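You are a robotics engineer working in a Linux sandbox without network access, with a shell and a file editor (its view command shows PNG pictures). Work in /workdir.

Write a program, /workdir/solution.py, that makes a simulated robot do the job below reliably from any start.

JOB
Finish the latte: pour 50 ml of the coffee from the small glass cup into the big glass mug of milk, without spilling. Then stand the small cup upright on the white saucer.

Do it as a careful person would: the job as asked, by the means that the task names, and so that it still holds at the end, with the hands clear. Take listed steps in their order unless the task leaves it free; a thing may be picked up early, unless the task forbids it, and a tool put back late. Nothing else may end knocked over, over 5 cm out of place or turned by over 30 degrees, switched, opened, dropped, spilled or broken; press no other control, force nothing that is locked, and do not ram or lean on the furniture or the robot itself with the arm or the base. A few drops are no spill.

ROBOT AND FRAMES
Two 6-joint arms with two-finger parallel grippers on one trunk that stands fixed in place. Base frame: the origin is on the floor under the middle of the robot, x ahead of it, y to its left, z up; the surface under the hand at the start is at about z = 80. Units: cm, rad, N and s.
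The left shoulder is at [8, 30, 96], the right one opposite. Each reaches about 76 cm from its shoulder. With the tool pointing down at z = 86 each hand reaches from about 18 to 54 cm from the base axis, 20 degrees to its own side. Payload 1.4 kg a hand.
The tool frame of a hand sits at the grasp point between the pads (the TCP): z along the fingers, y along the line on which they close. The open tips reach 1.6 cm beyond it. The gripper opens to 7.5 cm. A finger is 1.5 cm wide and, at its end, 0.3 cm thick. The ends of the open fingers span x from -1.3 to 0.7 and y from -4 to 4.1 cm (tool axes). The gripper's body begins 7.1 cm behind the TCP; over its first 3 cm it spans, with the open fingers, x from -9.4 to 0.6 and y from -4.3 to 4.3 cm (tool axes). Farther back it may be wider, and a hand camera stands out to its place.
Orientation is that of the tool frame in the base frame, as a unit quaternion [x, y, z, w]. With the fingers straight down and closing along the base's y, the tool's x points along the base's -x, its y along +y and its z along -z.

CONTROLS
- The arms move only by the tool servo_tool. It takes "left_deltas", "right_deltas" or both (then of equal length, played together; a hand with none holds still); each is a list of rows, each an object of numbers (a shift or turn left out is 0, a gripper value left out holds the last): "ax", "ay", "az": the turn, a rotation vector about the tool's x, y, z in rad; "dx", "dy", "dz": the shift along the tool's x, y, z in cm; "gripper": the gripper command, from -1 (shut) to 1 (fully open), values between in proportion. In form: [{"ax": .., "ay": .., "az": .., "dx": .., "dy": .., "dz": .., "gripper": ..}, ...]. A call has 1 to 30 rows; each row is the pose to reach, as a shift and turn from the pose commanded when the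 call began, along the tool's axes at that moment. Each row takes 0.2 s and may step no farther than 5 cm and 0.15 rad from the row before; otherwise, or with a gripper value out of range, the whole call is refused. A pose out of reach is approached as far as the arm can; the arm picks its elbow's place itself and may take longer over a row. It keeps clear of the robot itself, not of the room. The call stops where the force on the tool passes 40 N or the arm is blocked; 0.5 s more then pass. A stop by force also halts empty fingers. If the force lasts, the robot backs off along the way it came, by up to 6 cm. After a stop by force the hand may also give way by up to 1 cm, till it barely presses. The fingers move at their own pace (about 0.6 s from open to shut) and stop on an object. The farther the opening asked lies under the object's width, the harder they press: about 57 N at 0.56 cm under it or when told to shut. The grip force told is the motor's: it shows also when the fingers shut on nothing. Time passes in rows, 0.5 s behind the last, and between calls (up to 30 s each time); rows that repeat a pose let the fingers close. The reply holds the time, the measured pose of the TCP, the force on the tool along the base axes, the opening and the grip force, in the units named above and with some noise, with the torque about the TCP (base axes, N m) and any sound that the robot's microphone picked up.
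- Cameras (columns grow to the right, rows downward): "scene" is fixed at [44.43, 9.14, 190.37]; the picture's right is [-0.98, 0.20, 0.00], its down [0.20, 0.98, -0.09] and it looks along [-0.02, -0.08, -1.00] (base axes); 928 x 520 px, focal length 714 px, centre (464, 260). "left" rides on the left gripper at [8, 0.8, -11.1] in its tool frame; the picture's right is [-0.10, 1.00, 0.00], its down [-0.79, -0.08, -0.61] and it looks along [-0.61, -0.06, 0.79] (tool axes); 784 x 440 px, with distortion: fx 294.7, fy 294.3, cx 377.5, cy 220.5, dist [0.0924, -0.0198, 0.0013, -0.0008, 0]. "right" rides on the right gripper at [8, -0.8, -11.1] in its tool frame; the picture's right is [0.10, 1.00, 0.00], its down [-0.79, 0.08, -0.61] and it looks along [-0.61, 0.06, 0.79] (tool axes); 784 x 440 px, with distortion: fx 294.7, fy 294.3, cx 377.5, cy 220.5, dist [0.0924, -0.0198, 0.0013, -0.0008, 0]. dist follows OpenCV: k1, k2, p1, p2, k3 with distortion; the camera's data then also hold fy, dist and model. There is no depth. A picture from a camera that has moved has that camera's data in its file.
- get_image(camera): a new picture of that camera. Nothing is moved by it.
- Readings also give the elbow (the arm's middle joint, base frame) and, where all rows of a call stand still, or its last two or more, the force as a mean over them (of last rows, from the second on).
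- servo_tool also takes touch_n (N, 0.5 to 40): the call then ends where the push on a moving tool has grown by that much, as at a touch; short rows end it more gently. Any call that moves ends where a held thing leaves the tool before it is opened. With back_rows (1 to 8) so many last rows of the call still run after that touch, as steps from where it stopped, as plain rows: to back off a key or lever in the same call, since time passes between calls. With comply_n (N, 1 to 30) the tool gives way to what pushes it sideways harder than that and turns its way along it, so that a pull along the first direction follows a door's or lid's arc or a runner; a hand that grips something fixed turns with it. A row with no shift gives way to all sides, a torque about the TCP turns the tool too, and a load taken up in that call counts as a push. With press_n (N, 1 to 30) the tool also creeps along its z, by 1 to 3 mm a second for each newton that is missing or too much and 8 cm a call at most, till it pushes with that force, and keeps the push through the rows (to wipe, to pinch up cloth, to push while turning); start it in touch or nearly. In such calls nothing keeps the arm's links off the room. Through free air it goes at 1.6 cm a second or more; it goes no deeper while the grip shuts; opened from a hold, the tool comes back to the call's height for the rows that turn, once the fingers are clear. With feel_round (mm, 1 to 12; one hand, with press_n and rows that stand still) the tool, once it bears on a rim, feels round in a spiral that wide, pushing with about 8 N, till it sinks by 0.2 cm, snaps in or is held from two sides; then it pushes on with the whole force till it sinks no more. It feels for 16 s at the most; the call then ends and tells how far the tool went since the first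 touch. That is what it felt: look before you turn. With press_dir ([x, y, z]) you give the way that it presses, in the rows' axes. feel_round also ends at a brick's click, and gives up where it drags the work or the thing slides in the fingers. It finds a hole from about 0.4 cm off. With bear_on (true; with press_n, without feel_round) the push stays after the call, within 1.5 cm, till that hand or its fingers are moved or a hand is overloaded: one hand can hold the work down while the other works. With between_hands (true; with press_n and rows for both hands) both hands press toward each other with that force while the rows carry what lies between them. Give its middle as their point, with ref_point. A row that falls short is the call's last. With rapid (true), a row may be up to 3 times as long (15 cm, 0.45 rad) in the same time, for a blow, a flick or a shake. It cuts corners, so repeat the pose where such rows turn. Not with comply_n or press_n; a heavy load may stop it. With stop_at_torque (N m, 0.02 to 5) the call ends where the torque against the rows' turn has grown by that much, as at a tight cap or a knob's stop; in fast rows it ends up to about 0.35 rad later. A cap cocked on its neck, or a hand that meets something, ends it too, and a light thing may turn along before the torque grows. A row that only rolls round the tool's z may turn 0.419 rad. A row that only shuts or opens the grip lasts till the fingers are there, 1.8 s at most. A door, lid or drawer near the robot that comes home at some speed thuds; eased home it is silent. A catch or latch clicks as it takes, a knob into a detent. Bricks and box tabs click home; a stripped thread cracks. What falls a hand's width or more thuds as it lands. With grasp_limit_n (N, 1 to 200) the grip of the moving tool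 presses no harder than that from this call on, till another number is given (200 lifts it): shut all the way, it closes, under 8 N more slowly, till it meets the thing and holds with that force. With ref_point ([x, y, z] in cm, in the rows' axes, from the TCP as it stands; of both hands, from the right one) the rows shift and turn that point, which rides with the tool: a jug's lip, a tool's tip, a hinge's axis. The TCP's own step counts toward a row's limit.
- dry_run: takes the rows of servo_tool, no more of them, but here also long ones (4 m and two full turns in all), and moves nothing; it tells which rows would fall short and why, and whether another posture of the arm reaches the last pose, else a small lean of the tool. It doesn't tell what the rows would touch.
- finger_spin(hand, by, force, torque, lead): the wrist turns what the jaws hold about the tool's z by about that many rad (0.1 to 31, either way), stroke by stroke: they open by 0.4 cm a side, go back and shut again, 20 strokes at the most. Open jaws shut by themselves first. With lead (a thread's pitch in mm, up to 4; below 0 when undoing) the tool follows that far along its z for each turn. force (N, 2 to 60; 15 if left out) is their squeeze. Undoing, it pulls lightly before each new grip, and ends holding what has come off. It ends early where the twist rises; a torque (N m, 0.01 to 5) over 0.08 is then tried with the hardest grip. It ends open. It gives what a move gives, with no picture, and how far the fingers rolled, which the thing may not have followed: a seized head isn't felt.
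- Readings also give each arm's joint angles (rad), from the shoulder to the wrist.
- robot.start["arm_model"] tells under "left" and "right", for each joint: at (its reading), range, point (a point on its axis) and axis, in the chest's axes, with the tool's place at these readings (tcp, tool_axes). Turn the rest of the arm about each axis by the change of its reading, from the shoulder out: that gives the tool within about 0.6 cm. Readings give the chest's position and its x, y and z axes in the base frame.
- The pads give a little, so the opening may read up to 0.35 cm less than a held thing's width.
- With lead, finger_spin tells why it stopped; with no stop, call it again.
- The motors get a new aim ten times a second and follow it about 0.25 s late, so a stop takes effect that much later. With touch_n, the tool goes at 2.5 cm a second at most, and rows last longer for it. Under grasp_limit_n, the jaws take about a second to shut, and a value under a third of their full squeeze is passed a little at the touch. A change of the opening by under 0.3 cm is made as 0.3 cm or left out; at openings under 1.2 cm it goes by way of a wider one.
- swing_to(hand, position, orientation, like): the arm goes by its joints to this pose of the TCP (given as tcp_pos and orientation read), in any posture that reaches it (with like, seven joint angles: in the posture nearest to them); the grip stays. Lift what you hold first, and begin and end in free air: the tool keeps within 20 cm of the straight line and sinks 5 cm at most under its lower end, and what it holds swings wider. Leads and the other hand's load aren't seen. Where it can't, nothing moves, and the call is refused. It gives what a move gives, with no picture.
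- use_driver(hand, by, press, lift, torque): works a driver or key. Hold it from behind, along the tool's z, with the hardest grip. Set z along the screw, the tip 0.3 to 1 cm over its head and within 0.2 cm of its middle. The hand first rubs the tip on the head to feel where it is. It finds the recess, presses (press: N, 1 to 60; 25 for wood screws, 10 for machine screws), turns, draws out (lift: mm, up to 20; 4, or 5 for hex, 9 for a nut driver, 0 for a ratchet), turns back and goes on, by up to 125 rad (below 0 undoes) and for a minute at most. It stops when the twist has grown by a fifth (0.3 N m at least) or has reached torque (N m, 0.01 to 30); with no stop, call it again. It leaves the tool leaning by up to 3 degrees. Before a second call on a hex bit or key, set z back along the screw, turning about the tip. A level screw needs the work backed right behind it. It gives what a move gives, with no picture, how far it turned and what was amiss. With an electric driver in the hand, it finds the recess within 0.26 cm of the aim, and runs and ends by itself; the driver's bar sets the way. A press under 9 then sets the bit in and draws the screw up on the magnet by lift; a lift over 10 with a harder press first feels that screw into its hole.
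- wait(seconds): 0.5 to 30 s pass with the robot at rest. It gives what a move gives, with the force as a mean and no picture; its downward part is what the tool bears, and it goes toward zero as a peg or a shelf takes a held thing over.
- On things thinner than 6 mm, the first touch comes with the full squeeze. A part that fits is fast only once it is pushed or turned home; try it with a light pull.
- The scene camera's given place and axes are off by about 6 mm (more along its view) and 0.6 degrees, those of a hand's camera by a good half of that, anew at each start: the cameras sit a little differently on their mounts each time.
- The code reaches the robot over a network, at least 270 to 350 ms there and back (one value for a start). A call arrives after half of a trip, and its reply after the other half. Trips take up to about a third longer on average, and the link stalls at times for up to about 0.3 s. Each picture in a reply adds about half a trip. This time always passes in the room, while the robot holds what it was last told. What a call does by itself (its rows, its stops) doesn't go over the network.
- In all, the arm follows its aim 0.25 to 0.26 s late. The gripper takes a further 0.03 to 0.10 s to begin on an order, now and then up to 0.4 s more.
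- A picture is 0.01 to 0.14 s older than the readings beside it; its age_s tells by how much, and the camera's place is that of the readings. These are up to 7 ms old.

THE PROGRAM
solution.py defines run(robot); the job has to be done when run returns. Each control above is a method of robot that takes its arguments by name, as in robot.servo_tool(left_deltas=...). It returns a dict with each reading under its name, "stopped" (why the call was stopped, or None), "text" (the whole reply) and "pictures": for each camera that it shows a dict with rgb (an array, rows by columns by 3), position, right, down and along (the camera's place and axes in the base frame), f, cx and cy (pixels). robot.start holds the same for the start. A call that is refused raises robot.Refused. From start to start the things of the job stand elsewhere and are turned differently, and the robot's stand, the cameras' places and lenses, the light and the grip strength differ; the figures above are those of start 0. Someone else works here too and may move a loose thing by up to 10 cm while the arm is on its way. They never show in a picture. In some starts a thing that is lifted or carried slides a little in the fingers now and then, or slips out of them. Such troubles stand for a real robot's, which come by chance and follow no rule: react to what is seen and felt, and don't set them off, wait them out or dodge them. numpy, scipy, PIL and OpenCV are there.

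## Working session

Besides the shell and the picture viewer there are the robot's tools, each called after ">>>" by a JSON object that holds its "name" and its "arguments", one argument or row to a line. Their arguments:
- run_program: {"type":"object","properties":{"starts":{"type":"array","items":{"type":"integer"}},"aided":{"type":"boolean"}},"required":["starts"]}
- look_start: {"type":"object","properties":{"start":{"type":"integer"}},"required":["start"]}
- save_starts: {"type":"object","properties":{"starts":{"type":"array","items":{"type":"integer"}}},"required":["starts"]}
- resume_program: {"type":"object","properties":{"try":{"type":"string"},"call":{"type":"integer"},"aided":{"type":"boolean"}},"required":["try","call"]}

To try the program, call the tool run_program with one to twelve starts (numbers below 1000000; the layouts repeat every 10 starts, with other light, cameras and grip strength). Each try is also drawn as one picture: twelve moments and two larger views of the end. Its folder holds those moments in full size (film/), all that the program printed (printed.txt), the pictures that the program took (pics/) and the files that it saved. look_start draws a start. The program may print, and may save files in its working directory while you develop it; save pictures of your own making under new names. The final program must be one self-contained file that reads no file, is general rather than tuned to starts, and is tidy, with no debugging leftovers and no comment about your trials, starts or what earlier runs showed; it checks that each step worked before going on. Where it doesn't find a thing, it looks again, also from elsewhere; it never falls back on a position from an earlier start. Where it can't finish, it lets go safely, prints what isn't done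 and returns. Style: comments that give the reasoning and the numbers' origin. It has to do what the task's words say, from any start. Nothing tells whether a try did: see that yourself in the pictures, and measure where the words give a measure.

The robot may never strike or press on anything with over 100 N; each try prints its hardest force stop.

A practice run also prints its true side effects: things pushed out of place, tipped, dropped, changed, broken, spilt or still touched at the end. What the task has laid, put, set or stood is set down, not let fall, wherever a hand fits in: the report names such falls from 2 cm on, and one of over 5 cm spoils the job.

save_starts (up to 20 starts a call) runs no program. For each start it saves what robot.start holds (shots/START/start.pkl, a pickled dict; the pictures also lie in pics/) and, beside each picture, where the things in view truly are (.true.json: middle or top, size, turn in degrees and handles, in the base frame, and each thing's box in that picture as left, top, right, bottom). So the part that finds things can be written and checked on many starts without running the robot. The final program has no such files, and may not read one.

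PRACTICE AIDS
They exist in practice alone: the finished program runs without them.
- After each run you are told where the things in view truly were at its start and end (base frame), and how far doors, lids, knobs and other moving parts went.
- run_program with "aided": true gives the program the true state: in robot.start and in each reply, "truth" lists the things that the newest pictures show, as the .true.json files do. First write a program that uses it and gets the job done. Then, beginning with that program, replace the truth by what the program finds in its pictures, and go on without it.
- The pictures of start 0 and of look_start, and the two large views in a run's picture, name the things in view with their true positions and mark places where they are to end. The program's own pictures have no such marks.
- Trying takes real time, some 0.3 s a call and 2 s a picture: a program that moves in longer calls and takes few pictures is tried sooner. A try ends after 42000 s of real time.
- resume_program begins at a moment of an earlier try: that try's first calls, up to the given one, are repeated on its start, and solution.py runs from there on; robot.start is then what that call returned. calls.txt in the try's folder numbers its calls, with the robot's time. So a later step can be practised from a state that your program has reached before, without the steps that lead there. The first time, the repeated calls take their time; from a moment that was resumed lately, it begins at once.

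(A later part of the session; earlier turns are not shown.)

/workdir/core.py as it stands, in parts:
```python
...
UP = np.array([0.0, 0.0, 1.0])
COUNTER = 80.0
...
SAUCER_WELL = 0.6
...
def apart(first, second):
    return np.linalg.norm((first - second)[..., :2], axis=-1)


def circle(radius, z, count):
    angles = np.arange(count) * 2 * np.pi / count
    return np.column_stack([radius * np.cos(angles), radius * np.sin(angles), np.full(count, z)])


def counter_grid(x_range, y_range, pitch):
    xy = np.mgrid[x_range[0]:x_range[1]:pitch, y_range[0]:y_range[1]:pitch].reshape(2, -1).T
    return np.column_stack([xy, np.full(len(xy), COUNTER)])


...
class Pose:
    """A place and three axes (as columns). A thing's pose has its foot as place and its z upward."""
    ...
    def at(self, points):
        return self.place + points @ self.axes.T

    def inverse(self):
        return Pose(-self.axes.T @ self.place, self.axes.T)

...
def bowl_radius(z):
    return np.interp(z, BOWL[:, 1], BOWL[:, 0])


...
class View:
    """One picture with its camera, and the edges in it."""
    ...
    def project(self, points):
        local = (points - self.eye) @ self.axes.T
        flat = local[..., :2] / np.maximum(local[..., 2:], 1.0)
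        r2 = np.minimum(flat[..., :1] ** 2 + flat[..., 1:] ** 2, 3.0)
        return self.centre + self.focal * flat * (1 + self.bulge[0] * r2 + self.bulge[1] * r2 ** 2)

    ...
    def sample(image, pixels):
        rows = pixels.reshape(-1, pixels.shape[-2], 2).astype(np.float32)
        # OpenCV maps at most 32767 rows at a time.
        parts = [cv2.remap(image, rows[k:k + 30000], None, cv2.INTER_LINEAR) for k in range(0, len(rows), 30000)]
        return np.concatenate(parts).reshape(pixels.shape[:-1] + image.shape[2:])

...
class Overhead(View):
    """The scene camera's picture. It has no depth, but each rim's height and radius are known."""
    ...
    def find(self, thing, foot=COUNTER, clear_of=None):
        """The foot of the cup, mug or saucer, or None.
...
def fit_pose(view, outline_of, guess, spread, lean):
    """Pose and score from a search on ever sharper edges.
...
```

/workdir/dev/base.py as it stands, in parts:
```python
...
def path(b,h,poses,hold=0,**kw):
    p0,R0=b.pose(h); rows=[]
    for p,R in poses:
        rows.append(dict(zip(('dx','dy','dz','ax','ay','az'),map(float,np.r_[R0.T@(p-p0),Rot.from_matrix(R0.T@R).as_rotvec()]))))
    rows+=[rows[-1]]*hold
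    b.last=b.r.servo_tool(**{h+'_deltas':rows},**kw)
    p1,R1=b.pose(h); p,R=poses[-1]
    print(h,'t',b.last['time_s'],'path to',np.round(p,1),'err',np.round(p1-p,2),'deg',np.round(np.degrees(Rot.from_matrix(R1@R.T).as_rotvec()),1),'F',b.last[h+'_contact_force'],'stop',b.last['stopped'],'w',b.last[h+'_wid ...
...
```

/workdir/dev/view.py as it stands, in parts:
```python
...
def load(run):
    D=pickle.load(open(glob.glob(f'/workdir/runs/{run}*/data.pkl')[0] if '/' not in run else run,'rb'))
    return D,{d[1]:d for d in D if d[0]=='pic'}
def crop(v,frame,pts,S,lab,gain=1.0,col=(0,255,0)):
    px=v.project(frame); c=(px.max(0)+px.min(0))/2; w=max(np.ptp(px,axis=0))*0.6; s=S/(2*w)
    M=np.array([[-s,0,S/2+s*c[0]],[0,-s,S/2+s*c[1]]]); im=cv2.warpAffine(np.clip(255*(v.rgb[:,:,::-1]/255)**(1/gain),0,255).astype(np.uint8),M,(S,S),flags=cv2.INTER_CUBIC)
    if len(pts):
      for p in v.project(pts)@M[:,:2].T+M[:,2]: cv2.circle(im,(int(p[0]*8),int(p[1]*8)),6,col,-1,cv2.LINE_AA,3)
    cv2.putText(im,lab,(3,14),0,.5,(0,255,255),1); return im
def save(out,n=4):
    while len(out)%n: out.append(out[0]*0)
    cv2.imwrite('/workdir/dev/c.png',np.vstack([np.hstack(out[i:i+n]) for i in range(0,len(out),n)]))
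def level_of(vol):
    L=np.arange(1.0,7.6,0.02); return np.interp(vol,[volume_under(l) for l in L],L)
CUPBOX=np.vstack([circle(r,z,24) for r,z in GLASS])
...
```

>>> {"name": "run_program", "arguments": {
  "starts": [4210,731,9052,56803,1874,27345,606,81117,3498,190229],
  "aided": false
}}

```text
start 4210: the program ran to its end; ended at 264 s after 123 calls; force stops 0; side effects: none; picture: runs/025_start4210/film.png
truly, at the start (base frame, cm): small glass cup middle [45.3, 0.2, 83.8], turned -109.0 degrees; double-wall glass mug middle [58.7, 19.1, 85.2], turned 153.0 degrees; saucer middle [59.1, -19.7, 81.0], turned 74.0 degrees; used vanilla coffee capsule middle [61.7, 38.7, 81.4], turned -86.0 degrees; folding cup shelf middle [60.1, 52.9, 94.5], turned to 92.0 degrees (shut 0.0, open 92.0); steam machine drip tray middle [64.2, 48.3, 82.8], turned -55.0 degrees; steam machine brew button middle [63.8, 44.7, 103.1], slid to -0.0 (shut 0.0, open 0.2); steam wand middle [67.1, 45.8, 94.0], turned to 0.0 degrees (shut 0.0, open 72.0); cup size dial middle [63.2, 44.5, 106.3], turned to -50.0 degrees (shut -50.0, open 50.0); steam machine power switch middle [74.2, 48.2, 87.3], turned to 22.0 degrees (shut -22.0, open 22.0); dark coffee capsule middle [78.3, -32.1, 81.8], turned -38.0 degrees; decaf coffee capsule middle [77.4, -41.6, 81.8], turned 55.0 degrees; milk thermometer middle [77.9, 29.0, 81.2], turned 103.0 degrees; dark coffee capsule middle [82.8, -32.5, 81.8], turned 62.0 degrees; mild coffee capsule middle [82.7, -36.9, 81.8], turned 104.0 degrees; wooden capsule tray middle [82.5, -39.5, 80.9], turned -93.0 degrees
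truly, at the end (base frame, cm): small glass cup middle [57.9, -19.8, 84.4], turned -166.0 degrees; double-wall glass mug middle [58.7, 19.1, 85.2], turned 153.0 degrees; saucer middle [59.1, -19.7, 81.0], turned 74.0 degrees; folding cup shelf middle [60.1, 52.9, 94.5], turned to 92.0 degrees (shut 0.0, open 92.0); cup size dial middle [63.2, 44.5, 106.3], turned to -50.0 degrees (shut -50.0, open 50.0); steam machine brew button middle [63.8, 44.7, 103.1], slid to -0.0 (shut 0.0, open 0.2); used vanilla coffee capsule middle [61.7, 38.7, 81.4], turned -86.0 degrees; steam wand middle [67.1, 45.8, 94.0], turned to 0.0 degrees (shut 0.0, open 72.0); steam machine drip tray middle [64.2, 48.3, 82.8], turned -55.0 degrees; steam machine power switch middle [74.2, 48.2, 87.3], turned to 22.0 degrees (shut -22.0, open 22.0)
truly, parts that move: folding cup shelf turns from 0 (shut) to 92 (open) degrees: 92 at the start, 92 to 92 on the way, 92 at the end; steam machine brew button slides from 0 (shut) to 2 (open) mm: -0 at the start, -0 to -0 on the way, -0 at the end; steam wand turns from 0 (shut) to 72 (open) degrees: 0 at the start, 0 to 0 on the way, 0 at the end; cup size dial turns from -50 (shut) to 50 (open) degrees: -50 at the start, -50 to -50 on the way, -50 at the end; steam machine power switch turns from -22 (shut) to 22 (open) degrees: 22 at the start, 22 to 22 on the way, 22 at the end; milk spout turns from 0 (shut) to 75 (open) degrees: 0 at the start, 0 to 0 on the way, 0 at the end; frother button slides from 0 (shut) to 2 (open) mm: -0 at the start, -0 to -0 on the way, -0 at the end; froth dial turns from -60 (shut) to 60 (open) degrees: 60 at the start, 60 to 60 on the way, 60 at the end
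33.7 ml poured, 37.0 ml left in the cup
49.2 ml poured, 21.4 ml left in the cup

start 731: the program ran to its end; ended at 263 s after 117 calls; force stops 0; side effects: none; picture: runs/025_start731/film.png
truly, at the start (base frame, cm): small glass cup middle [36.3, -2.7, 83.8], turned 131.0 degrees; double-wall glass mug middle [58.8, 9.9, 85.2], turned -146.0 degrees; saucer middle [52.5, -28.6, 81.0], turned -7.0 degrees; used vanilla coffee capsule middle [56.7, 33.7, 81.4], turned -86.0 degrees; folding cup shelf middle [55.1, 47.9, 94.5], turned to 92.0 degrees (shut 0.0, open 92.0); steam machine drip tray middle [59.2, 43.3, 82.8], turned -55.0 degrees; dark coffee capsule middle [73.3, -37.1, 81.8], turned -38.0 degrees; decaf coffee capsule middle [72.4, -46.6, 81.8], turned 55.0 degrees; milk thermometer middle [72.9, 24.0, 81.2], turned 103.0 degrees; steam espresso machine middle [71.4, 51.8, 95.6], turned -55.0 degrees; dark coffee capsule middle [77.8, -37.5, 81.8], turned 62.0 degrees; mild coffee capsule middle [77.7, -41.9, 81.8], turned 104.0 degrees; wooden capsule tray middle [77.5, -44.5, 80.9], turned -93.0 degrees; decaf coffee capsule middle [77.3, -46.8, 81.8], turned -180.0 degrees; clear milk container middle [80.1, -17.1, 92.4], turned -98.0 degrees; milk spout middle [78.2, -11.8, 97.9], turned to 0.0 degrees (shut 0.0, open 75.0)
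truly, at the end (base frame, cm): small glass cup middle [53.2, -27.2, 84.4], turned 73.0 degrees; double-wall glass mug middle [58.8, 9.9, 85.2], turned -146.0 degrees; saucer middle [52.5, -28.6, 81.0], turned -7.0 degrees; decaf coffee capsule middle [72.4, -46.6, 81.8], turned 55.0 degrees
truly, parts that move: folding cup shelf turns from 0 (shut) to 92 (open) degrees: 92 at the start, 92 to 92 on the way, 92 at the end; milk spout turns from 0 (shut) to 75 (open) degrees: 0 at the start, 0 to 0 on the way, 0 at the end; froth dial turns from -60 (shut) to 60 (open) degrees: 60 at the start, 60 to 60 on the way, 60 at the end; frother button slides from 0 (shut) to 2 (open) mm: -0 at the start, -0 to -0 on the way, -0 at the end; latte machine capsule lid turns from 0 (shut) to 85 (open) degrees: -0 at the start, -0 to -0 on the way, -0 at the end; latte machine power switch turns from -22 (shut) to 22 (open) degrees: 22 at the start, 22 to 22 on the way, 22 at the end; espresso button slides from 0 (shut) to 2 (open) mm: -0 at the start, -0 to -0 on the way, -0 at the end; cup size dial turns from -50 (shut) to 50 (open) degrees: -50 at the start, -50 to -50 on the way, -50 at the end
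32.3 ml poured, 38.0 ml left in the cup
50.9 ml poured, 19.3 ml left in the cup

start 9052: the program ran to its end; ended at 328 s after 153 calls; force stops 0; side effects: none; picture: runs/025_start9052/film.png
truly, at the start (base frame, cm): small glass cup middle [37.7, 7.2, 83.8], turned 178.0 degrees; double-wall glass mug middle [55.4, 17.2, 85.2], turned -173.0 degrees; saucer middle [51.8, -20.6, 81.0], turned -7.0 degrees; used vanilla coffee capsule middle [56.7, 38.7, 81.4], turned -86.0 degrees; steam machine drip tray middle [59.2, 48.3, 82.8], turned -55.0 degrees; steam wand middle [62.1, 45.8, 94.0], turned to 0.0 degrees (shut 0.0, open 72.0); folding cup shelf middle [55.1, 52.9, 94.5], turned to 92.0 degrees (shut 0.0, open 92.0); steam machine brew button middle [58.8, 44.7, 103.1], slid to -0.0 (shut 0.0, open 0.2); cup size dial middle [58.2, 44.5, 106.3], turned to -50.0 degrees (shut -50.0, open 50.0); dark coffee capsule middle [73.3, -32.1, 81.8], turned -38.0 degrees; steam machine power switch middle [69.2, 48.2, 87.3], turned to 22.0 degrees (shut -22.0, open 22.0); decaf coffee capsule middle [72.4, -41.6, 81.8], turned 55.0 degrees; steam machine capsule lid middle [62.7, 50.8, 110.5], turned to -0.0 degrees (shut 0.0, open 100.0); milk thermometer middle [72.9, 29.0, 81.2], turned 103.0 degrees; dark coffee capsule middle [77.8, -32.5, 81.8], turned 62.0 degrees; mild coffee capsule middle [77.7, -36.9, 81.8], turned 104.0 degrees
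truly, at the end (base frame, cm): small glass cup middle [51.9, -19.6, 84.4], turned 83.0 degrees; double-wall glass mug middle [55.4, 17.2, 85.2], turned -172.0 degrees; saucer middle [51.8, -20.6, 81.0], turned -7.0 degrees; folding cup shelf middle [55.1, 52.9, 94.5], turned to 92.0 degrees (shut 0.0, open 92.0); cup size dial middle [58.2, 44.5, 106.3], turned to -50.0 degrees (shut -50.0, open 50.0); steam machine brew button middle [58.8, 44.7, 103.1], slid to -0.0 (shut 0.0, open 0.2); used vanilla coffee capsule middle [56.7, 38.7, 81.4], turned -86.0 degrees; steam wand middle [62.1, 45.8, 94.0], turned to 0.0 degrees (shut 0.0, open 72.0); steam machine drip tray middle [59.2, 48.3, 82.8], turned -55.0 degrees; steam machine capsule lid middle [62.7, 50.8, 110.5], turned to -0.0 degrees (shut 0.0, open 100.0); steam machine power switch middle [69.2, 48.2, 87.3], turned to 22.0 degrees (shut -22.0, open 22.0); steam espresso machine middle [71.4, 56.8, 95.6], turned -55.0 degrees; decaf coffee capsule middle [72.4, -41.6, 81.8], turned 55.0 degrees
truly, parts that move: steam wand turns from 0 (shut) to 72 (open) degrees: 0 at the start, 0 to 0 on the way, 0 at the end; folding cup shelf turns from 0 (shut) to 92 (open) degrees: 92 at the start, 92 to 92 on the way, 92 at the end; steam machine brew button slides from 0 (shut) to 2 (open) mm: -0 at the start, -0 to -0 on the way, -0 at the end; cup size dial turns from -50 (shut) to 50 (open) degrees: -50 at the start, -50 to -50 on the way, -50 at the end; steam machine power switch turns from -22 (shut) to 22 (open) degrees: 22 at the start, 22 to 22 on the way, 22 at the end; steam machine capsule lid turns from 0 (shut) to 100 (open) degrees: -0 at the start, -0 to -0 on the way, -0 at the end; frother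 button slides from 0 (shut) to 2 (open) mm: -0 at the start, -0 to -0 on the way, -0 at the end; milk spout turns from 0 (shut) to 75 (open) degrees: 0 at the start, 0 to 0 on the way, 0 at the end
28.1 ml poured, 42.1 ml left in the cup
53.3 ml poured, 16.9 ml left in the cup
the cup has slid in the fingers; taking it anew

start 56803: the program ran to its end; ended at 194 s after 83 calls; force stops 0; side effects: none; picture: runs/025_start56803/film.png
truly, at the start (base frame, cm): small glass cup middle [44.1, 7.6, 83.8], turned -128.0 degrees; double-wall glass mug middle [57.3, 19.2, 85.2], turned -179.0 degrees; saucer middle [44.5, -20.4, 81.0], turned 152.0 degrees; steam machine drip tray middle [54.2, 48.3, 82.8], turned -55.0 degrees; steam wand middle [57.1, 45.8, 94.0], turned to 0.0 degrees (shut 0.0, open 72.0); steam machine brew button middle [53.8, 44.7, 103.1], slid to -0.0 (shut 0.0, open 0.2); folding cup shelf middle [50.1, 52.9, 94.5], turned to 92.0 degrees (shut 0.0, open 92.0); cup size dial middle [53.2, 44.5, 106.3], turned to -50.0 degrees (shut -50.0, open 50.0); dark coffee capsule middle [68.3, -32.1, 81.8], turned -38.0 degrees; steam machine power switch middle [64.2, 48.2, 87.3], turned to 22.0 degrees (shut -22.0, open 22.0); decaf coffee capsule middle [67.4, -41.6, 81.8], turned 55.0 degrees; milk thermometer middle [67.9, 29.0, 81.2], turned 103.0 degrees; steam machine capsule lid middle [57.7, 50.8, 110.5], turned to -0.0 degrees (shut 0.0, open 100.0); wooden capsule tray middle [72.5, -39.5, 80.9], turned -93.0 degrees; steam espresso machine middle [66.4, 56.8, 95.6], turned -55.0 degrees; dark coffee capsule middle [77.6, -32.7, 81.8], turned 108.0 degrees
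truly, at the end (base frame, cm): small glass cup middle [44.4, -22.1, 84.4], turned -103.0 degrees; double-wall glass mug middle [57.3, 19.2, 85.2], turned -179.0 degrees; saucer middle [44.5, -20.4, 81.0], turned 152.0 degrees; cup size dial middle [53.2, 44.5, 106.3], turned to -50.0 degrees (shut -50.0, open 50.0); steam machine brew button middle [53.8, 44.7, 103.1], slid to -0.0 (shut 0.0, open 0.2); folding cup shelf middle [50.1, 52.9, 94.5], turned to 92.0 degrees (shut 0.0, open 92.0); steam wand middle [57.1, 45.8, 94.0], turned to 0.0 degrees (shut 0.0, open 72.0); used vanilla coffee capsule middle [51.7, 38.7, 81.4], turned -86.0 degrees; steam machine drip tray middle [54.2, 48.3, 82.8], turned -55.0 degrees; steam machine capsule lid middle [57.7, 50.8, 110.5], turned to -0.0 degrees (shut 0.0, open 100.0); steam machine power switch middle [64.2, 48.2, 87.3], turned to 22.0 degrees (shut -22.0, open 22.0); steam espresso machine middle [66.4, 56.8, 95.6], turned -55.0 degrees; decaf coffee capsule middle [67.4, -41.6, 81.8], turned 55.0 degrees; dark coffee capsule middle [68.3, -32.1, 81.8], turned -38.0 degrees; milk thermometer middle [67.9, 29.0, 81.2], turned 103.0 degrees; decaf coffee capsule middle [72.3, -41.8, 81.8], turned -180.0 degrees
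truly, parts that move: steam wand turns from 0 (shut) to 72 (open) degrees: 0 at the start, 0 to 0 on the way, 0 at the end; steam machine brew button slides from 0 (shut) to 2 (open) mm: -0 at the start, -0 to -0 on the way, -0 at the end; folding cup shelf turns from 0 (shut) to 92 (open) degrees: 92 at the start, 92 to 92 on the way, 92 at the end; cup size dial turns from -50 (shut) to 50 (open) degrees: -50 at the start, -50 to -50 on the way, -50 at the end; steam machine power switch turns from -22 (shut) to 22 (open) degrees: 22 at the start, 22 to 22 on the way, 22 at the end; steam machine capsule lid turns from 0 (shut) to 100 (open) degrees: -0 at the start, -0 to -0 on the way, -0 at the end; frother button slides from 0 (shut) to 2 (open) mm: -0 at the start, -0 to -0 on the way, -0 at the end; milk spout turns from 0 (shut) to 75 (open) degrees: 0 at the start, 0 to 0 on the way, 0 at the end
25.9 ml poured, 43.2 ml left in the cup
50.0 ml poured, 19.1 ml left in the cup

start 1874: the program ran to its end; ended at 315 s after 146 calls; force stops 0; side effects: none; picture: runs/025_start1874/film.png
truly, at the start (base frame, cm): small glass cup middle [48.8, 1.1, 83.8], turned -46.0 degrees; double-wall glass mug middle [57.7, 14.6, 85.2], turned -100.0 degrees; saucer middle [51.9, -18.7, 81.0], turned -79.0 degrees; used vanilla coffee capsule middle [56.7, 38.7, 81.4], turned -86.0 degrees; steam machine drip tray middle [59.2, 48.3, 82.8], turned -55.0 degrees; steam wand middle [62.1, 45.8, 94.0], turned to 0.0 degrees (shut 0.0, open 72.0); folding cup shelf middle [55.1, 52.9, 94.5], turned to 92.0 degrees (shut 0.0, open 92.0); dark coffee capsule middle [73.3, -32.1, 81.8], turned -38.0 degrees; steam machine power switch middle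 [69.2, 48.2, 87.3], turned to 22.0 degrees (shut -22.0, open 22.0); milk thermometer middle [72.9, 29.0, 81.2], turned 103.0 degrees; dark coffee capsule middle [77.8, -32.5, 81.8], turned 62.0 degrees; mild coffee capsule middle [77.7, -36.9, 81.8], turned 104.0 degrees; wooden capsule tray middle [77.5, -39.5, 80.9], turned -93.0 degrees; steam espresso machine middle [71.4, 56.8, 95.6], turned -55.0 degrees; dark coffee capsule middle [82.6, -32.7, 81.8], turned 108.0 degrees; mild coffee capsule middle [82.5, -37.3, 81.8], turned 19.0 degrees
truly, at the end (base frame, cm): small glass cup middle [51.1, -19.1, 84.4], turned -158.0 degrees; double-wall glass mug middle [57.7, 14.7, 85.2], turned -100.0 degrees; saucer middle [51.9, -18.7, 81.0], turned -79.0 degrees; folding cup shelf middle [55.1, 52.9, 94.5], turned to 92.0 degrees (shut 0.0, open 92.0); used vanilla coffee capsule middle [56.7, 38.7, 81.4], turned -86.0 degrees; steam wand middle [62.1, 45.8, 94.0], turned to 0.0 degrees (shut 0.0, open 72.0); steam machine drip tray middle [59.2, 48.3, 82.8], turned -55.0 degrees; steam machine power switch middle [69.2, 48.2, 87.3], turned to 22.0 degrees (shut -22.0, open 22.0); steam espresso machine middle [71.4, 56.8, 95.6], turned -55.0 degrees; decaf coffee capsule middle [72.4, -41.6, 81.8], turned 55.0 degrees
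truly, parts that move: steam wand turns from 0 (shut) to 72 (open) degrees: 0 at the start, 0 to 0 on the way, 0 at the end; folding cup shelf turns from 0 (shut) to 92 (open) degrees: 92 at the start, 92 to 92 on the way, 92 at the end; steam machine power switch turns from -22 (shut) to 22 (open) degrees: 22 at the start, 22 to 22 on the way, 22 at the end; froth dial turns from -60 (shut) to 60 (open) degrees: 60 at the start, 60 to 60 on the way, 60 at the end; milk spout turns from 0 (shut) to 75 (open) degrees: 0 at the start, 0 to 0 on the way, 0 at the end; frother button slides from 0 (shut) to 2 (open) mm: -0 at the start, -0 to -0 on the way, -0 at the end; latte machine capsule lid turns from 0 (shut) to 85 (open) degrees: -0 at the start, -0 to -0 on the way, -0 at the end; espresso button slides from 0 (shut) to 2 (open) mm: -0 at the start, -0 to -0 on the way, -0 at the end
the cup has slid in the fingers; taking it anew
29.8 ml poured, 39.0 ml left in the cup
48.9 ml poured, 19.9 ml left in the cup

start 27345: the program ran to its end; ended at 264 s after 119 calls; force stops 0; side effects: none; picture: runs/025_start27345/film.png
truly, at the start (base frame, cm): small glass cup middle [40.0, 6.7, 83.8], turned 70.0 degrees; double-wall glass mug middle [60.0, 14.7, 85.2], turned -96.0 degrees; saucer middle [49.8, -21.9, 81.0], turned 72.0 degrees; steam machine drip tray middle [59.2, 48.3, 82.8], turned -55.0 degrees; steam wand middle [62.1, 45.8, 94.0], turned to 0.0 degrees (shut 0.0, open 72.0); folding cup shelf middle [55.1, 52.9, 94.5], turned to 92.0 degrees (shut 0.0, open 92.0); cup size dial middle [58.2, 44.5, 106.3], turned to -50.0 degrees (shut -50.0, open 50.0); dark coffee capsule middle [73.3, -32.1, 81.8], turned -38.0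 degrees; steam machine power switch middle [69.2, 48.2, 87.3], turned to 22.0 degrees (shut -22.0, open 22.0); decaf coffee capsule middle [72.4, -41.6, 81.8], turned 55.0 degrees; milk thermometer middle [72.9, 29.0, 81.2], turned 103.0 degrees; steam machine capsule lid middle [62.7, 50.8, 110.5], turned to -0.0 degrees (shut 0.0, open 100.0); dark coffee capsule middle [77.8, -32.5, 81.8], turned 62.0 degrees; mild coffee capsule middle [77.7, -36.9, 81.8], turned 104.0 degrees; wooden capsule tray middle [77.5, -39.5, 80.9], turned -93.0 degrees; decaf coffee capsule middle [77.3, -41.8, 81.8], turned -180.0 degrees
truly, at the end (base frame, cm): small glass cup middle [50.3, -20.7, 84.4], turned 73.0 degrees; double-wall glass mug middle [60.0, 14.7, 85.2], turned -96.0 degrees; saucer middle [49.8, -21.9, 81.0], turned 72.0 degrees; folding cup shelf middle [55.1, 52.9, 94.5], turned to 92.0 degrees (shut 0.0, open 92.0); cup size dial middle [58.2, 44.5, 106.3], turned to -50.0 degrees (shut -50.0, open 50.0); used vanilla coffee capsule middle [56.7, 38.7, 81.4], turned -86.0 degrees; steam wand middle [62.1, 45.8, 94.0], turned to 0.0 degrees (shut 0.0, open 72.0); steam machine drip tray middle [59.2, 48.3, 82.8], turned -55.0 degrees; steam machine capsule lid middle [62.7, 50.8, 110.5], turned to -0.0 degrees (shut 0.0, open 100.0); steam lever middle [67.1, 62.3, 103.0], turned to -0.0 degrees (shut 0.0, open 70.0); steam espresso machine middle [71.4, 56.8, 95.6], turned -55.0 degrees; decaf coffee capsule middle [72.4, -41.6, 81.8], turned 55.0 degrees
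truly, parts that move: steam wand turns from 0 (shut) to 72 (open) degrees: 0 at the start, 0 to 0 on the way, 0 at the end; folding cup shelf turns from 0 (shut) to 92 (open) degrees: 92 at the start, 92 to 92 on the way, 92 at the end; cup size dial turns from -50 (shut) to 50 (open) degrees: -50 at the start, -50 to -50 on the way, -50 at the end; steam machine power switch turns from -22 (shut) to 22 (open) degrees: 22 at the start, 22 to 22 on the way, 22 at the end; steam machine capsule lid turns from 0 (shut) to 100 (open) degrees: -0 at the start, -0 to -0 on the way, -0 at the end; steam lever turns from 0 (shut) to 70 (open) degrees: -0 at the start, -0 to -0 on the way, -0 at the end; milk spout turns from 0 (shut) to 75 (open) degrees: 0 at the start, 0 to 0 on the way, 0 at the end; frother button slides from 0 (shut) to 2 (open) mm: -0 at the start, -0 to -0 on the way, -0 at the end
27.0 ml poured, 41.4 ml left in the cup
51.4 ml poured, 17.0 ml left in the cup

start 606: the program ran to its end; ended at 276 s after 122 calls; force stops 0; side effects: none; picture: runs/025_start606/film.png
truly, at the start (base frame, cm): small glass cup middle [42.7, 10.4, 83.8], turned 118.0 degrees; double-wall glass mug middle [58.3, 20.1, 85.2], turned -59.0 degrees; saucer middle [58.8, -11.1, 81.0], turned -120.0 degrees; used vanilla coffee capsule middle [61.7, 43.7, 81.4], turned -86.0 degrees; steam machine drip tray middle [64.2, 53.3, 82.8], turned -55.0 degrees; steam machine brew button middle [63.8, 49.7, 103.1], slid to -0.0 (shut 0.0, open 0.2); steam wand middle [67.1, 50.8, 94.0], turned to 0.0 degrees (shut 0.0, open 72.0); folding cup shelf middle [60.1, 57.9, 94.5], turned to 92.0 degrees (shut 0.0, open 92.0); cup size dial middle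 [63.2, 49.5, 106.3], turned to -50.0 degrees (shut -50.0, open 50.0); decaf coffee capsule middle [77.4, -36.6, 81.8], turned 55.0 degrees; dark coffee capsule middle [78.3, -27.1, 81.8], turned -38.0 degrees; steam machine power switch middle [74.2, 53.2, 87.3], turned to 22.0 degrees (shut -22.0, open 22.0); milk thermometer middle [77.9, 34.0, 81.2], turned 103.0 degrees; mild coffee capsule middle [82.7, -31.9, 81.8], turned 104.0 degrees; decaf coffee capsule middle [82.3, -36.8, 81.8], turned -180.0 degrees; dark coffee capsule middle [82.8, -27.5, 81.8], turned 62.0 degrees
truly, at the end (base frame, cm): small glass cup middle [58.6, -9.7, 84.4], turned 96.0 degrees; double-wall glass mug middle [58.3, 20.1, 85.2], turned -59.0 degrees; saucer middle [58.8, -11.1, 81.0], turned -120.0 degrees; cup size dial middle [63.2, 49.5, 106.3], turned to -50.0 degrees (shut -50.0, open 50.0); steam machine brew button middle [63.8, 49.7, 103.1], slid to -0.0 (shut 0.0, open 0.2); folding cup shelf middle [60.1, 57.9, 94.5], turned to 92.0 degrees (shut 0.0, open 92.0); used vanilla coffee capsule middle [61.7, 43.7, 81.4], turned -86.0 degrees; steam wand middle [67.1, 50.8, 94.0], turned to 0.0 degrees (shut 0.0, open 72.0); steam machine drip tray middle [64.2, 53.3, 82.8], turned -55.0 degrees; steam machine capsule lid middle [67.7, 55.8, 110.5], turned to -0.0 degrees (shut 0.0, open 100.0)
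truly, parts that move: steam machine brew button slides from 0 (shut) to 2 (open) mm: -0 at the start, -0 to -0 on the way, -0 at the end; steam wand turns from 0 (shut) to 72 (open) degrees: 0 at the start, 0 to 0 on the way, 0 at the end; folding cup shelf turns from 0 (shut) to 92 (open) degrees: 92 at the start, 92 to 92 on the way, 92 at the end; cup size dial turns from -50 (shut) to 50 (open) degrees: -50 at the start, -50 to -50 on the way, -50 at the end; steam machine power switch turns from -22 (shut) to 22 (open) degrees: 22 at the start, 22 to 22 on the way, 22 at the end; steam machine capsule lid turns from 0 (shut) to 100 (open) degrees: -0 at the start, -0 to -0 on the way, -0 at the end; milk spout turns from 0 (shut) to 75 (open) degrees: 0 at the start, 0 to 0 on the way, 0 at the end; froth dial turns from -60 (shut) to 60 (open) degrees: 60 at the start, 60 to 60 on the way, 60 at the end
26.2 ml poured, 42.5 ml left in the cup
51.6 ml poured, 17.1 ml left in the cup

start 81117: the program ran to its end; ended at 269 s after 121 calls; force stops 0; side effects: none; picture: runs/025_start81117/film.png
truly, at the start (base frame, cm): small glass cup middle [34.7, 5.9, 83.8], turned -121.0 degrees; double-wall glass mug middle [59.5, 3.9, 85.2], turned 120.0 degrees; saucer middle [57.5, -19.5, 81.0], turned 104.0 degrees; used vanilla coffee capsule middle [61.7, 38.7, 81.4], turned -86.0 degrees; steam machine drip tray middle [64.2, 48.3, 82.8], turned -55.0 degrees; folding cup shelf middle [60.1, 52.9, 94.5], turned to 92.0 degrees (shut 0.0, open 92.0); steam wand middle [67.1, 45.8, 94.0], turned to 0.0 degrees (shut 0.0, open 72.0); dark coffee capsule middle [78.3, -32.1, 81.8], turned -38.0 degrees; decaf coffee capsule middle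 [77.4, -41.6, 81.8], turned 55.0 degrees; milk thermometer middle [77.9, 29.0, 81.2], turned 103.0 degrees; dark coffee capsule middle [82.8, -32.5, 81.8], turned 62.0 degrees; mild coffee capsule middle [82.7, -36.9, 81.8], turned 104.0 degrees; wooden capsule tray middle [82.5, -39.5, 80.9], turned -93.0 degrees; decaf coffee capsule middle [82.3, -41.8, 81.8], turned -180.0 degrees; steam espresso machine middle [76.4, 56.8, 95.6], turned -55.0 degrees
truly, at the end (base frame, cm): small glass cup middle [56.8, -19.8, 84.4], turned -169.0 degrees; double-wall glass mug middle [59.5, 3.9, 85.2], turned 120.0 degrees; saucer middle [57.5, -19.5, 81.0], turned 104.0 degrees; folding cup shelf middle [60.1, 52.9, 94.5], turned to 92.0 degrees (shut 0.0, open 92.0); used vanilla coffee capsule middle [61.7, 38.7, 81.4], turned -86.0 degrees; steam wand middle [67.1, 45.8, 94.0], turned to 0.0 degrees (shut 0.0, open 72.0); steam machine drip tray middle [64.2, 48.3, 82.8], turned -55.0 degrees
truly, parts that move: folding cup shelf turns from 0 (shut) to 92 (open) degrees: 92 at the start, 92 to 92 on the way, 92 at the end; steam wand turns from 0 (shut) to 72 (open) degrees: 0 at the start, 0 to 0 on the way, 0 at the end; milk spout turns from 0 (shut) to 75 (open) degrees: 0 at the start, 0 to 0 on the way, 0 at the end; froth dial turns from -60 (shut) to 60 (open) degrees: 60 at the start, 60 to 60 on the way, 60 at the end; latte machine capsule lid turns from 0 (shut) to 85 (open) degrees: -0 at the start, -0 to -0 on the way, -0 at the end; frother button slides from 0 (shut) to 2 (open) mm: -0 at the start, -0 to -0 on the way, -0 at the end; espresso button slides from 0 (shut) to 2 (open) mm: -0 at the start, -0 to -0 on the way, -0 at the end; long coffee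 button slides from 0 (shut) to 2 (open) mm: -0 at the start, -0 to -0 on the way, -0 at the end
34.9 ml poured, 35.3 ml left in the cup
50.7 ml poured, 19.5 ml left in the cup

start 3498: the program ran to its end; ended at 156 s after 69 calls; force stops 0; side effects: none; picture: runs/025_start3498/film.png
truly, at the start (base frame, cm): small glass cup middle [34.1, 21.6, 83.8], turned 170.0 degrees; double-wall glass mug middle [52.0, 25.1, 85.2], turned 155.0 degrees; saucer middle [55.8, -12.1, 81.0], turned 15.0 degrees; used vanilla coffee capsule middle [51.7, 43.7, 81.4], turned -86.0 degrees; steam wand middle [57.1, 50.8, 94.0], turned to 0.0 degrees (shut 0.0, open 72.0); steam machine drip tray middle [54.2, 53.3, 82.8], turned -55.0 degrees; steam machine brew button middle [53.8, 49.7, 103.1], slid to -0.0 (shut 0.0, open 0.2); cup size dial middle [53.2, 49.5, 106.3], turned to -50.0 degrees (shut -50.0, open 50.0); dark coffee capsule middle [68.3, -27.1, 81.8], turned -38.0 degrees; folding cup shelf middle [50.1, 57.9, 94.5], turned to 92.0 degrees (shut 0.0, open 92.0); milk thermometer middle [67.9, 34.0, 81.2], turned 103.0 degrees; steam machine power switch middle [64.2, 53.2, 87.3], turned to 22.0 degrees (shut -22.0, open 22.0); mild coffee capsule middle [72.7, -31.9, 81.8], turned 104.0 degrees; dark coffee capsule middle [72.8, -27.5, 81.8], turned 62.0 degrees; wooden capsule tray middle [72.5, -34.5, 80.9], turned -93.0 degrees; mild coffee capsule middle [77.5, -32.3, 81.8], turned 19.0 degrees
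truly, at the end (base frame, cm): small glass cup middle [55.0, -11.6, 84.4], turned 139.0 degrees; double-wall glass mug middle [52.0, 25.1, 85.2], turned 155.0 degrees; saucer middle [55.8, -12.1, 81.0], turned 15.0 degrees; cup size dial middle [53.2, 49.5, 106.3], turned to -50.0 degrees (shut -50.0, open 50.0); steam machine brew button middle [53.8, 49.7, 103.1], slid to -0.0 (shut 0.0, open 0.2); folding cup shelf middle [50.1, 57.9, 94.5], turned to 92.0 degrees (shut 0.0, open 92.0); used vanilla coffee capsule middle [51.7, 43.7, 81.4], turned -86.0 degrees; steam wand middle [57.1, 50.8, 94.0], turned to 0.0 degrees (shut 0.0, open 72.0); steam machine drip tray middle [54.2, 53.3, 82.8], turned -55.0 degrees; steam machine power switch middle [64.2, 53.2, 87.3], turned to 22.0 degrees (shut -22.0, open 22.0); decaf coffee capsule middle [67.4, -36.6, 81.8], turned 55.0 degrees; steam espresso machine middle [66.4, 61.8, 95.6], turned -55.0 degrees; dark coffee capsule middle [68.3, -27.1, 81.8], turned -38.0 degrees; milk thermometer middle [67.9, 34.0, 81.2], turned 103.0 degrees; vanilla coffee capsule middle [72.2, -41.9, 81.8], turned 105.0 degrees; decaf coffee capsule middle [72.3, -36.8, 81.8], turned -180.0 degrees
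truly, parts that move: steam wand turns from 0 (shut) to 72 (open) degrees: 0 at the start, 0 to 0 on the way, 0 at the end; steam machine brew button slides from 0 (shut) to 2 (open) mm: -0 at the start, -0 to -0 on the way, -0 at the end; cup size dial turns from -50 (shut) to 50 (open) degrees: -50 at the start, -50 to -50 on the way, -50 at the end; folding cup shelf turns from 0 (shut) to 92 (open) degrees: 92 at the start, 92 to 92 on the way, 92 at the end; steam machine power switch turns from -22 (shut) to 22 (open) degrees: 22 at the start, 22 to 22 on the way, 22 at the end; frother button slides from 0 (shut) to 2 (open) mm: -0 at the start, -0 to -0 on the way, -0 at the end; milk spout turns from 0 (shut) to 75 (open) degrees: 0 at the start, 0 to 0 on the way, 0 at the end; froth dial turns from -60 (shut) to 60 (open) degrees: 60 at the start, 60 to 60 on the way, 60 at the end
29.6 ml poured, 41.1 ml left in the cup
49.9 ml poured, 20.7 ml left in the cup

start 190229: the program ran to its end; ended at 248 s after 110 calls; force stops 0; side effects: none; picture: runs/025_start190229/film.png
truly, at the start (base frame, cm): small glass cup middle [42.0, 9.4, 83.8], turned 99.0 degrees; double-wall glass mug middle [58.1, 27.3, 85.2], turned 39.0 degrees; saucer middle [62.4, -14.9, 81.0], turned 20.0 degrees; used vanilla coffee capsule middle [61.7, 43.7, 81.4], turned -86.0 degrees; steam machine drip tray middle [64.2, 53.3, 82.8], turned -55.0 degrees; steam wand middle [67.1, 50.8, 94.0], turned to 0.0 degrees (shut 0.0, open 72.0); folding cup shelf middle [60.1, 57.9, 94.5], turned to 92.0 degrees (shut 0.0, open 92.0); decaf coffee capsule middle [77.4, -36.6, 81.8], turned 55.0 degrees; dark coffee capsule middle [78.3, -27.1, 81.8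], turned -38.0 degrees; steam machine power switch middle [74.2, 53.2, 87.3], turned to 22.0 degrees (shut -22.0, open 22.0); milk thermometer middle [77.9, 34.0, 81.2], turned 103.0 degrees; mild coffee capsule middle [82.7, -31.9, 81.8], turned 104.0 degrees; decaf coffee capsule middle [82.3, -36.8, 81.8], turned -180.0 degrees; dark coffee capsule middle [82.8, -27.5, 81.8], turned 62.0 degrees; wooden capsule tray middle [82.5, -34.5, 80.9], turned -93.0 degrees; vanilla coffee capsule middle [82.2, -41.9, 81.8], turned 105.0 degrees
truly, at the end (base frame, cm): small glass cup middle [61.3, -15.5, 84.4], turned -153.0 degrees; double-wall glass mug middle [58.1, 27.3, 85.2], turned 39.0 degrees; saucer middle [62.4, -14.9, 81.0], turned 20.0 degrees; cup size dial middle [63.2, 49.5, 106.3], turned to -50.0 degrees (shut -50.0, open 50.0); steam machine brew button middle [63.8, 49.7, 103.1], slid to -0.0 (shut 0.0, open 0.2); folding cup shelf middle [60.1, 57.9, 94.5], turned to 92.0 degrees (shut 0.0, open 92.0); used vanilla coffee capsule middle [61.7, 43.7, 81.4], turned -86.0 degrees; steam wand middle [67.1, 50.8, 94.0], turned to 0.0 degrees (shut 0.0, open 72.0); steam machine drip tray middle [64.2, 53.3, 82.8], turned -55.0 degrees; steam machine capsule lid middle [67.7, 55.8, 110.5], turned to -0.0 degrees (shut 0.0, open 100.0)
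truly, parts that move: steam wand turns from 0 (shut) to 72 (open) degrees: 0 at the start, 0 to 0 on the way, 0 at the end; folding cup shelf turns from 0 (shut) to 92 (open) degrees: 92 at the start, 92 to 92 on the way, 92 at the end; steam machine power switch turns from -22 (shut) to 22 (open) degrees: 22 at the start, 22 to 22 on the way, 22 at the end; milk spout turns from 0 (shut) to 75 (open) degrees: 0 at the start, 0 to 0 on the way, 0 at the end; frother button slides from 0 (shut) to 2 (open) mm: -0 at the start, -0 to -0 on the way, -0 at the end; froth dial turns from -60 (shut) to 60 (open) degrees: 60 at the start, 60 to 60 on the way, 60 at the end; latte machine capsule lid turns from 0 (shut) to 85 (open) degrees: -0 at the start, -0 to -0 on the way, -0 at the end; steam machine brew button slides from 0 (shut) to 2 (open) mm: -0 at the start, -0 to -0 on the way, -0 at the end
30.9 ml poured, 39.7 ml left in the cup
48.6 ml poured, 22.0 ml left in the cup
```

```bash
cd /workdir; ls runs/025_start3498 runs/025_start3498/pics | head -70 | tr '\n' ' '; echo; cat $(ls runs/025_start3498/pics/*scene*.json | tail -1) | head -c 600
```

```text
runs/025_start3498: calls.txt film film.png pics printed.txt solution.py  runs/025_start3498/pics: 000_left.json 000_left.png 000_right.json 000_right.png 000_scene.json 000_scene.png 006_scene.json 006_scene.png 009_scene.json 009_scene.png 012_left.json 012_left.png 014_left.json 014_left.png 017_left.json 017_left.png 019_left.json 019_left.png 023_left.json 023_left.png 026_left.json 026_left.png 029_left.json 029_left.png 030_scene.json 030_scene.png 034_left.json 034_left.png 037_left.json 037_left.png 041_left.json 041_left.png 044_left.json 044_left.png 046_left.json 046_left.png 049_left.json 049_left.png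 053_left.json 053_left.png 056_left.json 056_left.png 058_left.json 058_left.png 059_scene.json 059_scene.png 064_scene.json 064_scene.png 067_left.json 067_left.png 070_left.json 070_left.png 073_left.json 073_left.png 089_scene.json 089_scene.png 
{"position": [34.18, -21.53, 185.55], "right": [0.9947, -0.1029, 0.0], "down": [-0.0966, -0.9333, -0.3457], "along": [0.0356, 0.3439, -0.9383], "f": 633.3, "cx": 464.0, "cy": 260.0, "age_s": 0.128}
```

```bash
cd /workdir/dev && cat > t29.py <<'EOF'
"""first and last overhead picture of clean runs: crops and stain area"""
import sys,glob,json; sys.path.insert(0,'/workdir/dev')
from view import *
def pic(f):
    d=json.load(open(f[:-4]+'.json')); d['rgb']=cv2.imread(f)[:,:,::-1]; return d
out=[]
for r in sorted(glob.glob(f'/workdir/runs/{sys.argv[1]}*')):
    S=sorted(glob.glob(r+'/pics/*_scene.png')); a,b=Overhead(pic(S[1])),Overhead(pic(S[-1]))
    sau=b.find('saucer'); m=b.find('mug',clear_of=sau); cup=a.find('cup'); end=b.find('cup',COUNTER+SAUCER_WELL)
    g=counter_grid((m[0]-17,m[0]+17),(m[1]-17,m[1]+17),0.1); g=g[apart(g,m)<17]; px=b.project(g); mask=np.zeros(b.shade.shape,np.float32)
    for c,rr,h in ((m,4.9,10.4),(cup,5.5,8)):
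        cv2.fillConvexPoly(mask,cv2.convexHull(b.project(c+np.vstack([circle(rr,h,24),circle(rr*.7,0,24)])).astype(np.int32)),1)
    def tint(v): x=cv2.GaussianBlur(v.rgb,(0,0),0.7)+5; return np.log(x[...,0]/x[...,2])
    dd=b.sample(tint(b)-tint(a),px[:,None])[:,0]; ok=b.sample(mask,px[:,None])[:,0]<0.1; dd-=np.median(dd[ok]); name=r.split('start')[1]
    print(name,'stain %.1f cm2'%(((dd>0.17)&ok).sum()*0.01),'cup off the middle %.1f cm'%apart(end,sau))
    for c,w in ((m+3*UP,12),(sau+2*UP,8)):
        out.append(cv2.rotate(crop(b,c+circle(w,0,12),[],300,''),cv2.ROTATE_180)); cv2.putText(out[-1],name,(3,16),0,.6,(0,0,255),2)
save(out,4)
EOF
python3 t29.py 025
```

```text
1874 stain 0.0 cm2 cup off the middle 0.4 cm
190229 stain 0.2 cm2 cup off the middle 0.0 cm
27345 stain 0.0 cm2 cup off the middle 0.4 cm
3498 stain 0.8 cm2 cup off the middle 0.7 cm
4210 stain 0.8 cm2 cup off the middle 0.4 cm
56803 stain 5.4 cm2 cup off the middle 0.7 cm
606 stain 1.5 cm2 cup off the middle 0.3 cm
731 stain 0.4 cm2 cup off the middle 0.4 cm
81117 stain 0.6 cm2 cup off the middle 0.4 cm
9052 stain 0.0 cm2 cup off the middle 0.4 cm
```

View /workdir/dev/c.png

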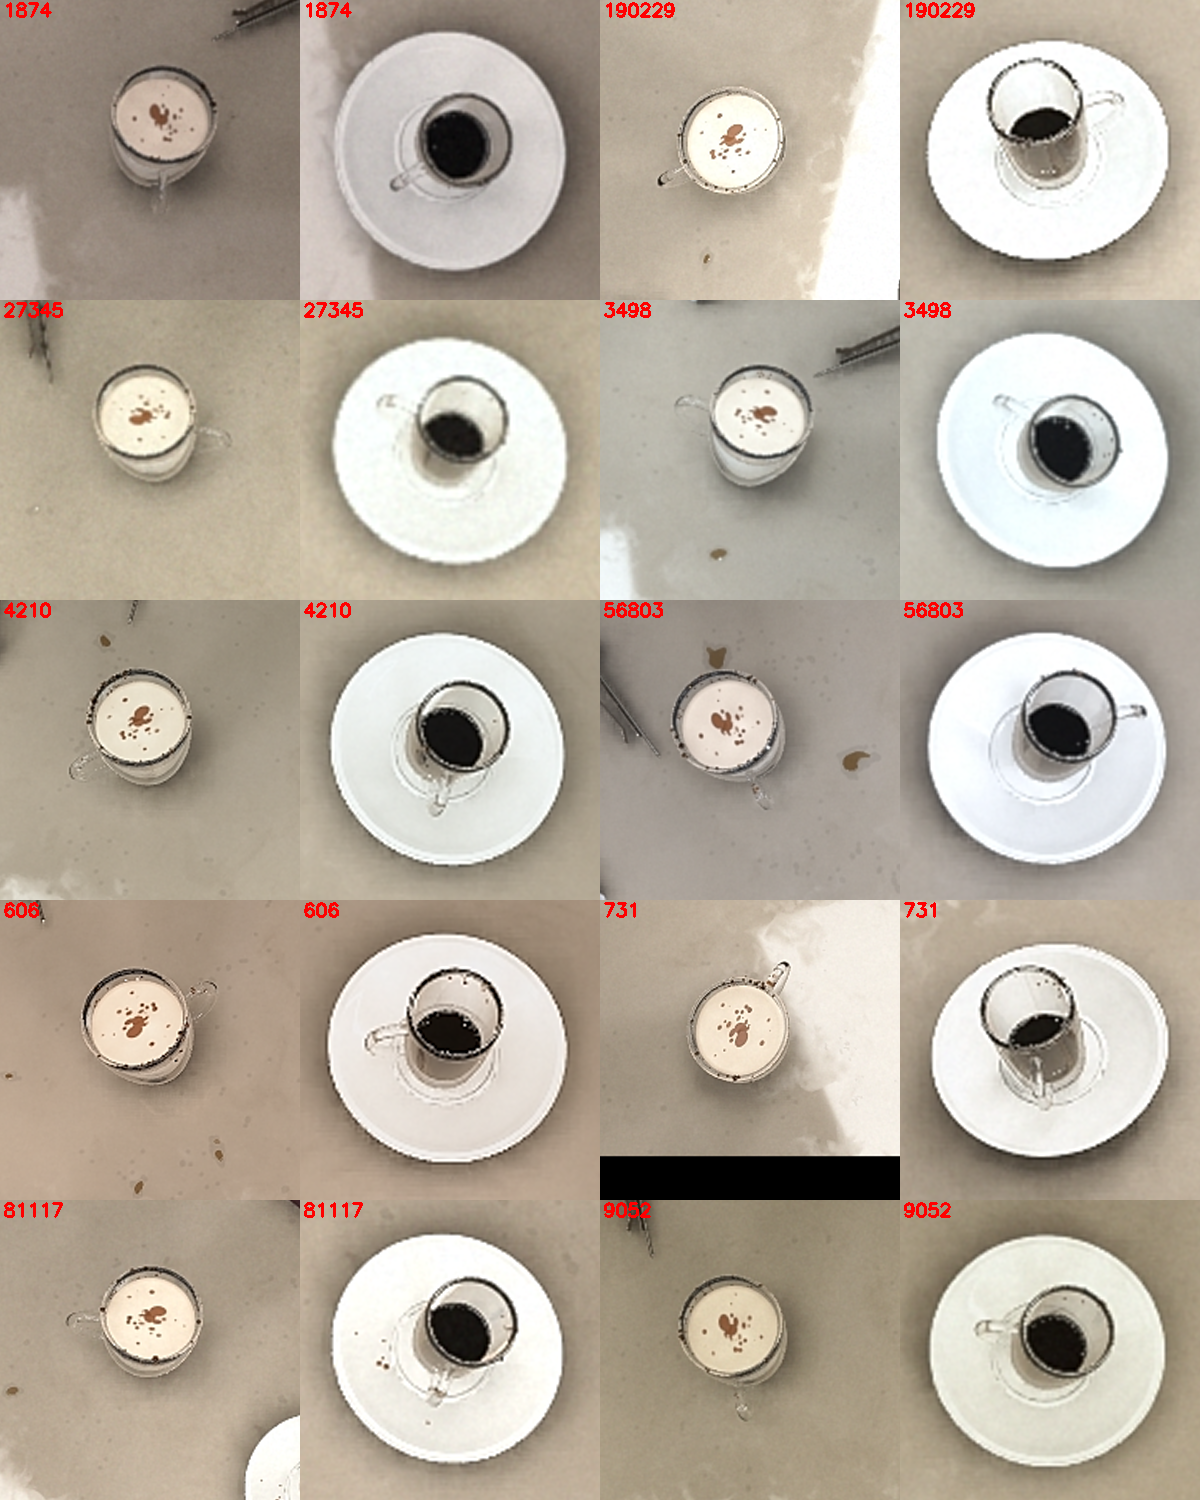

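```bash
cd /workdir/dev && cat > t30.py <<'EOF'
"""the held cup before and after the pour in clean runs, with marks at 70 and 20 ml"""
import sys,glob,json; sys.path.insert(0,'/workdir/dev')
from view import *
def pic(f):
    d=json.load(open(f[:-4]+'.json')); d['rgb']=cv2.imread(f)[:,:,::-1]; return d
D,P=load('023_start109'); d=[d for d in D if d[0]=='fit' and d[2]=='see_held_cup'][1]; v=View(P[d[1]][3])
rel=Pose(v.eye,v.axes.T).inverse()@Pose(*d[4]); out=[]
for r in sorted(glob.glob(f'/workdir/runs/{sys.argv[1]}*')):
    F=sorted(glob.glob(r+'/pics/*.png'))[3:]; groups=[[]]
    for f in F:
        if 'left' in f: groups[-1].append(f)
        else: groups.append([])
    def tilted(f):
        v=View(pic(f)); return (Pose(v.eye,v.axes.T)@rel).axes[2,2]<0.93 and v.eye[2]>92
    G=[g for g in groups if sum(tilted(f) for f in g)>=3]; name=r.split('start')[1]
    for f,ml in ((G[0][0],70),(G[-1][-1],20)):
        v=View(pic(f)); c,s=fit_pose(v,cup_outline,Pose(v.eye,v.axes.T)@rel,0.4,0.04); l=level_of(ml)
        out.append(crop(v,c.at(CUPBOX),c.at(circle(bowl_radius(l),l,24)),250,f'{name}: ring at {ml} ml',1.6))
save(out,4)
EOF
OMP_NUM_THREADS=1 python3 t30.py 025
```

```text
(no output)
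```

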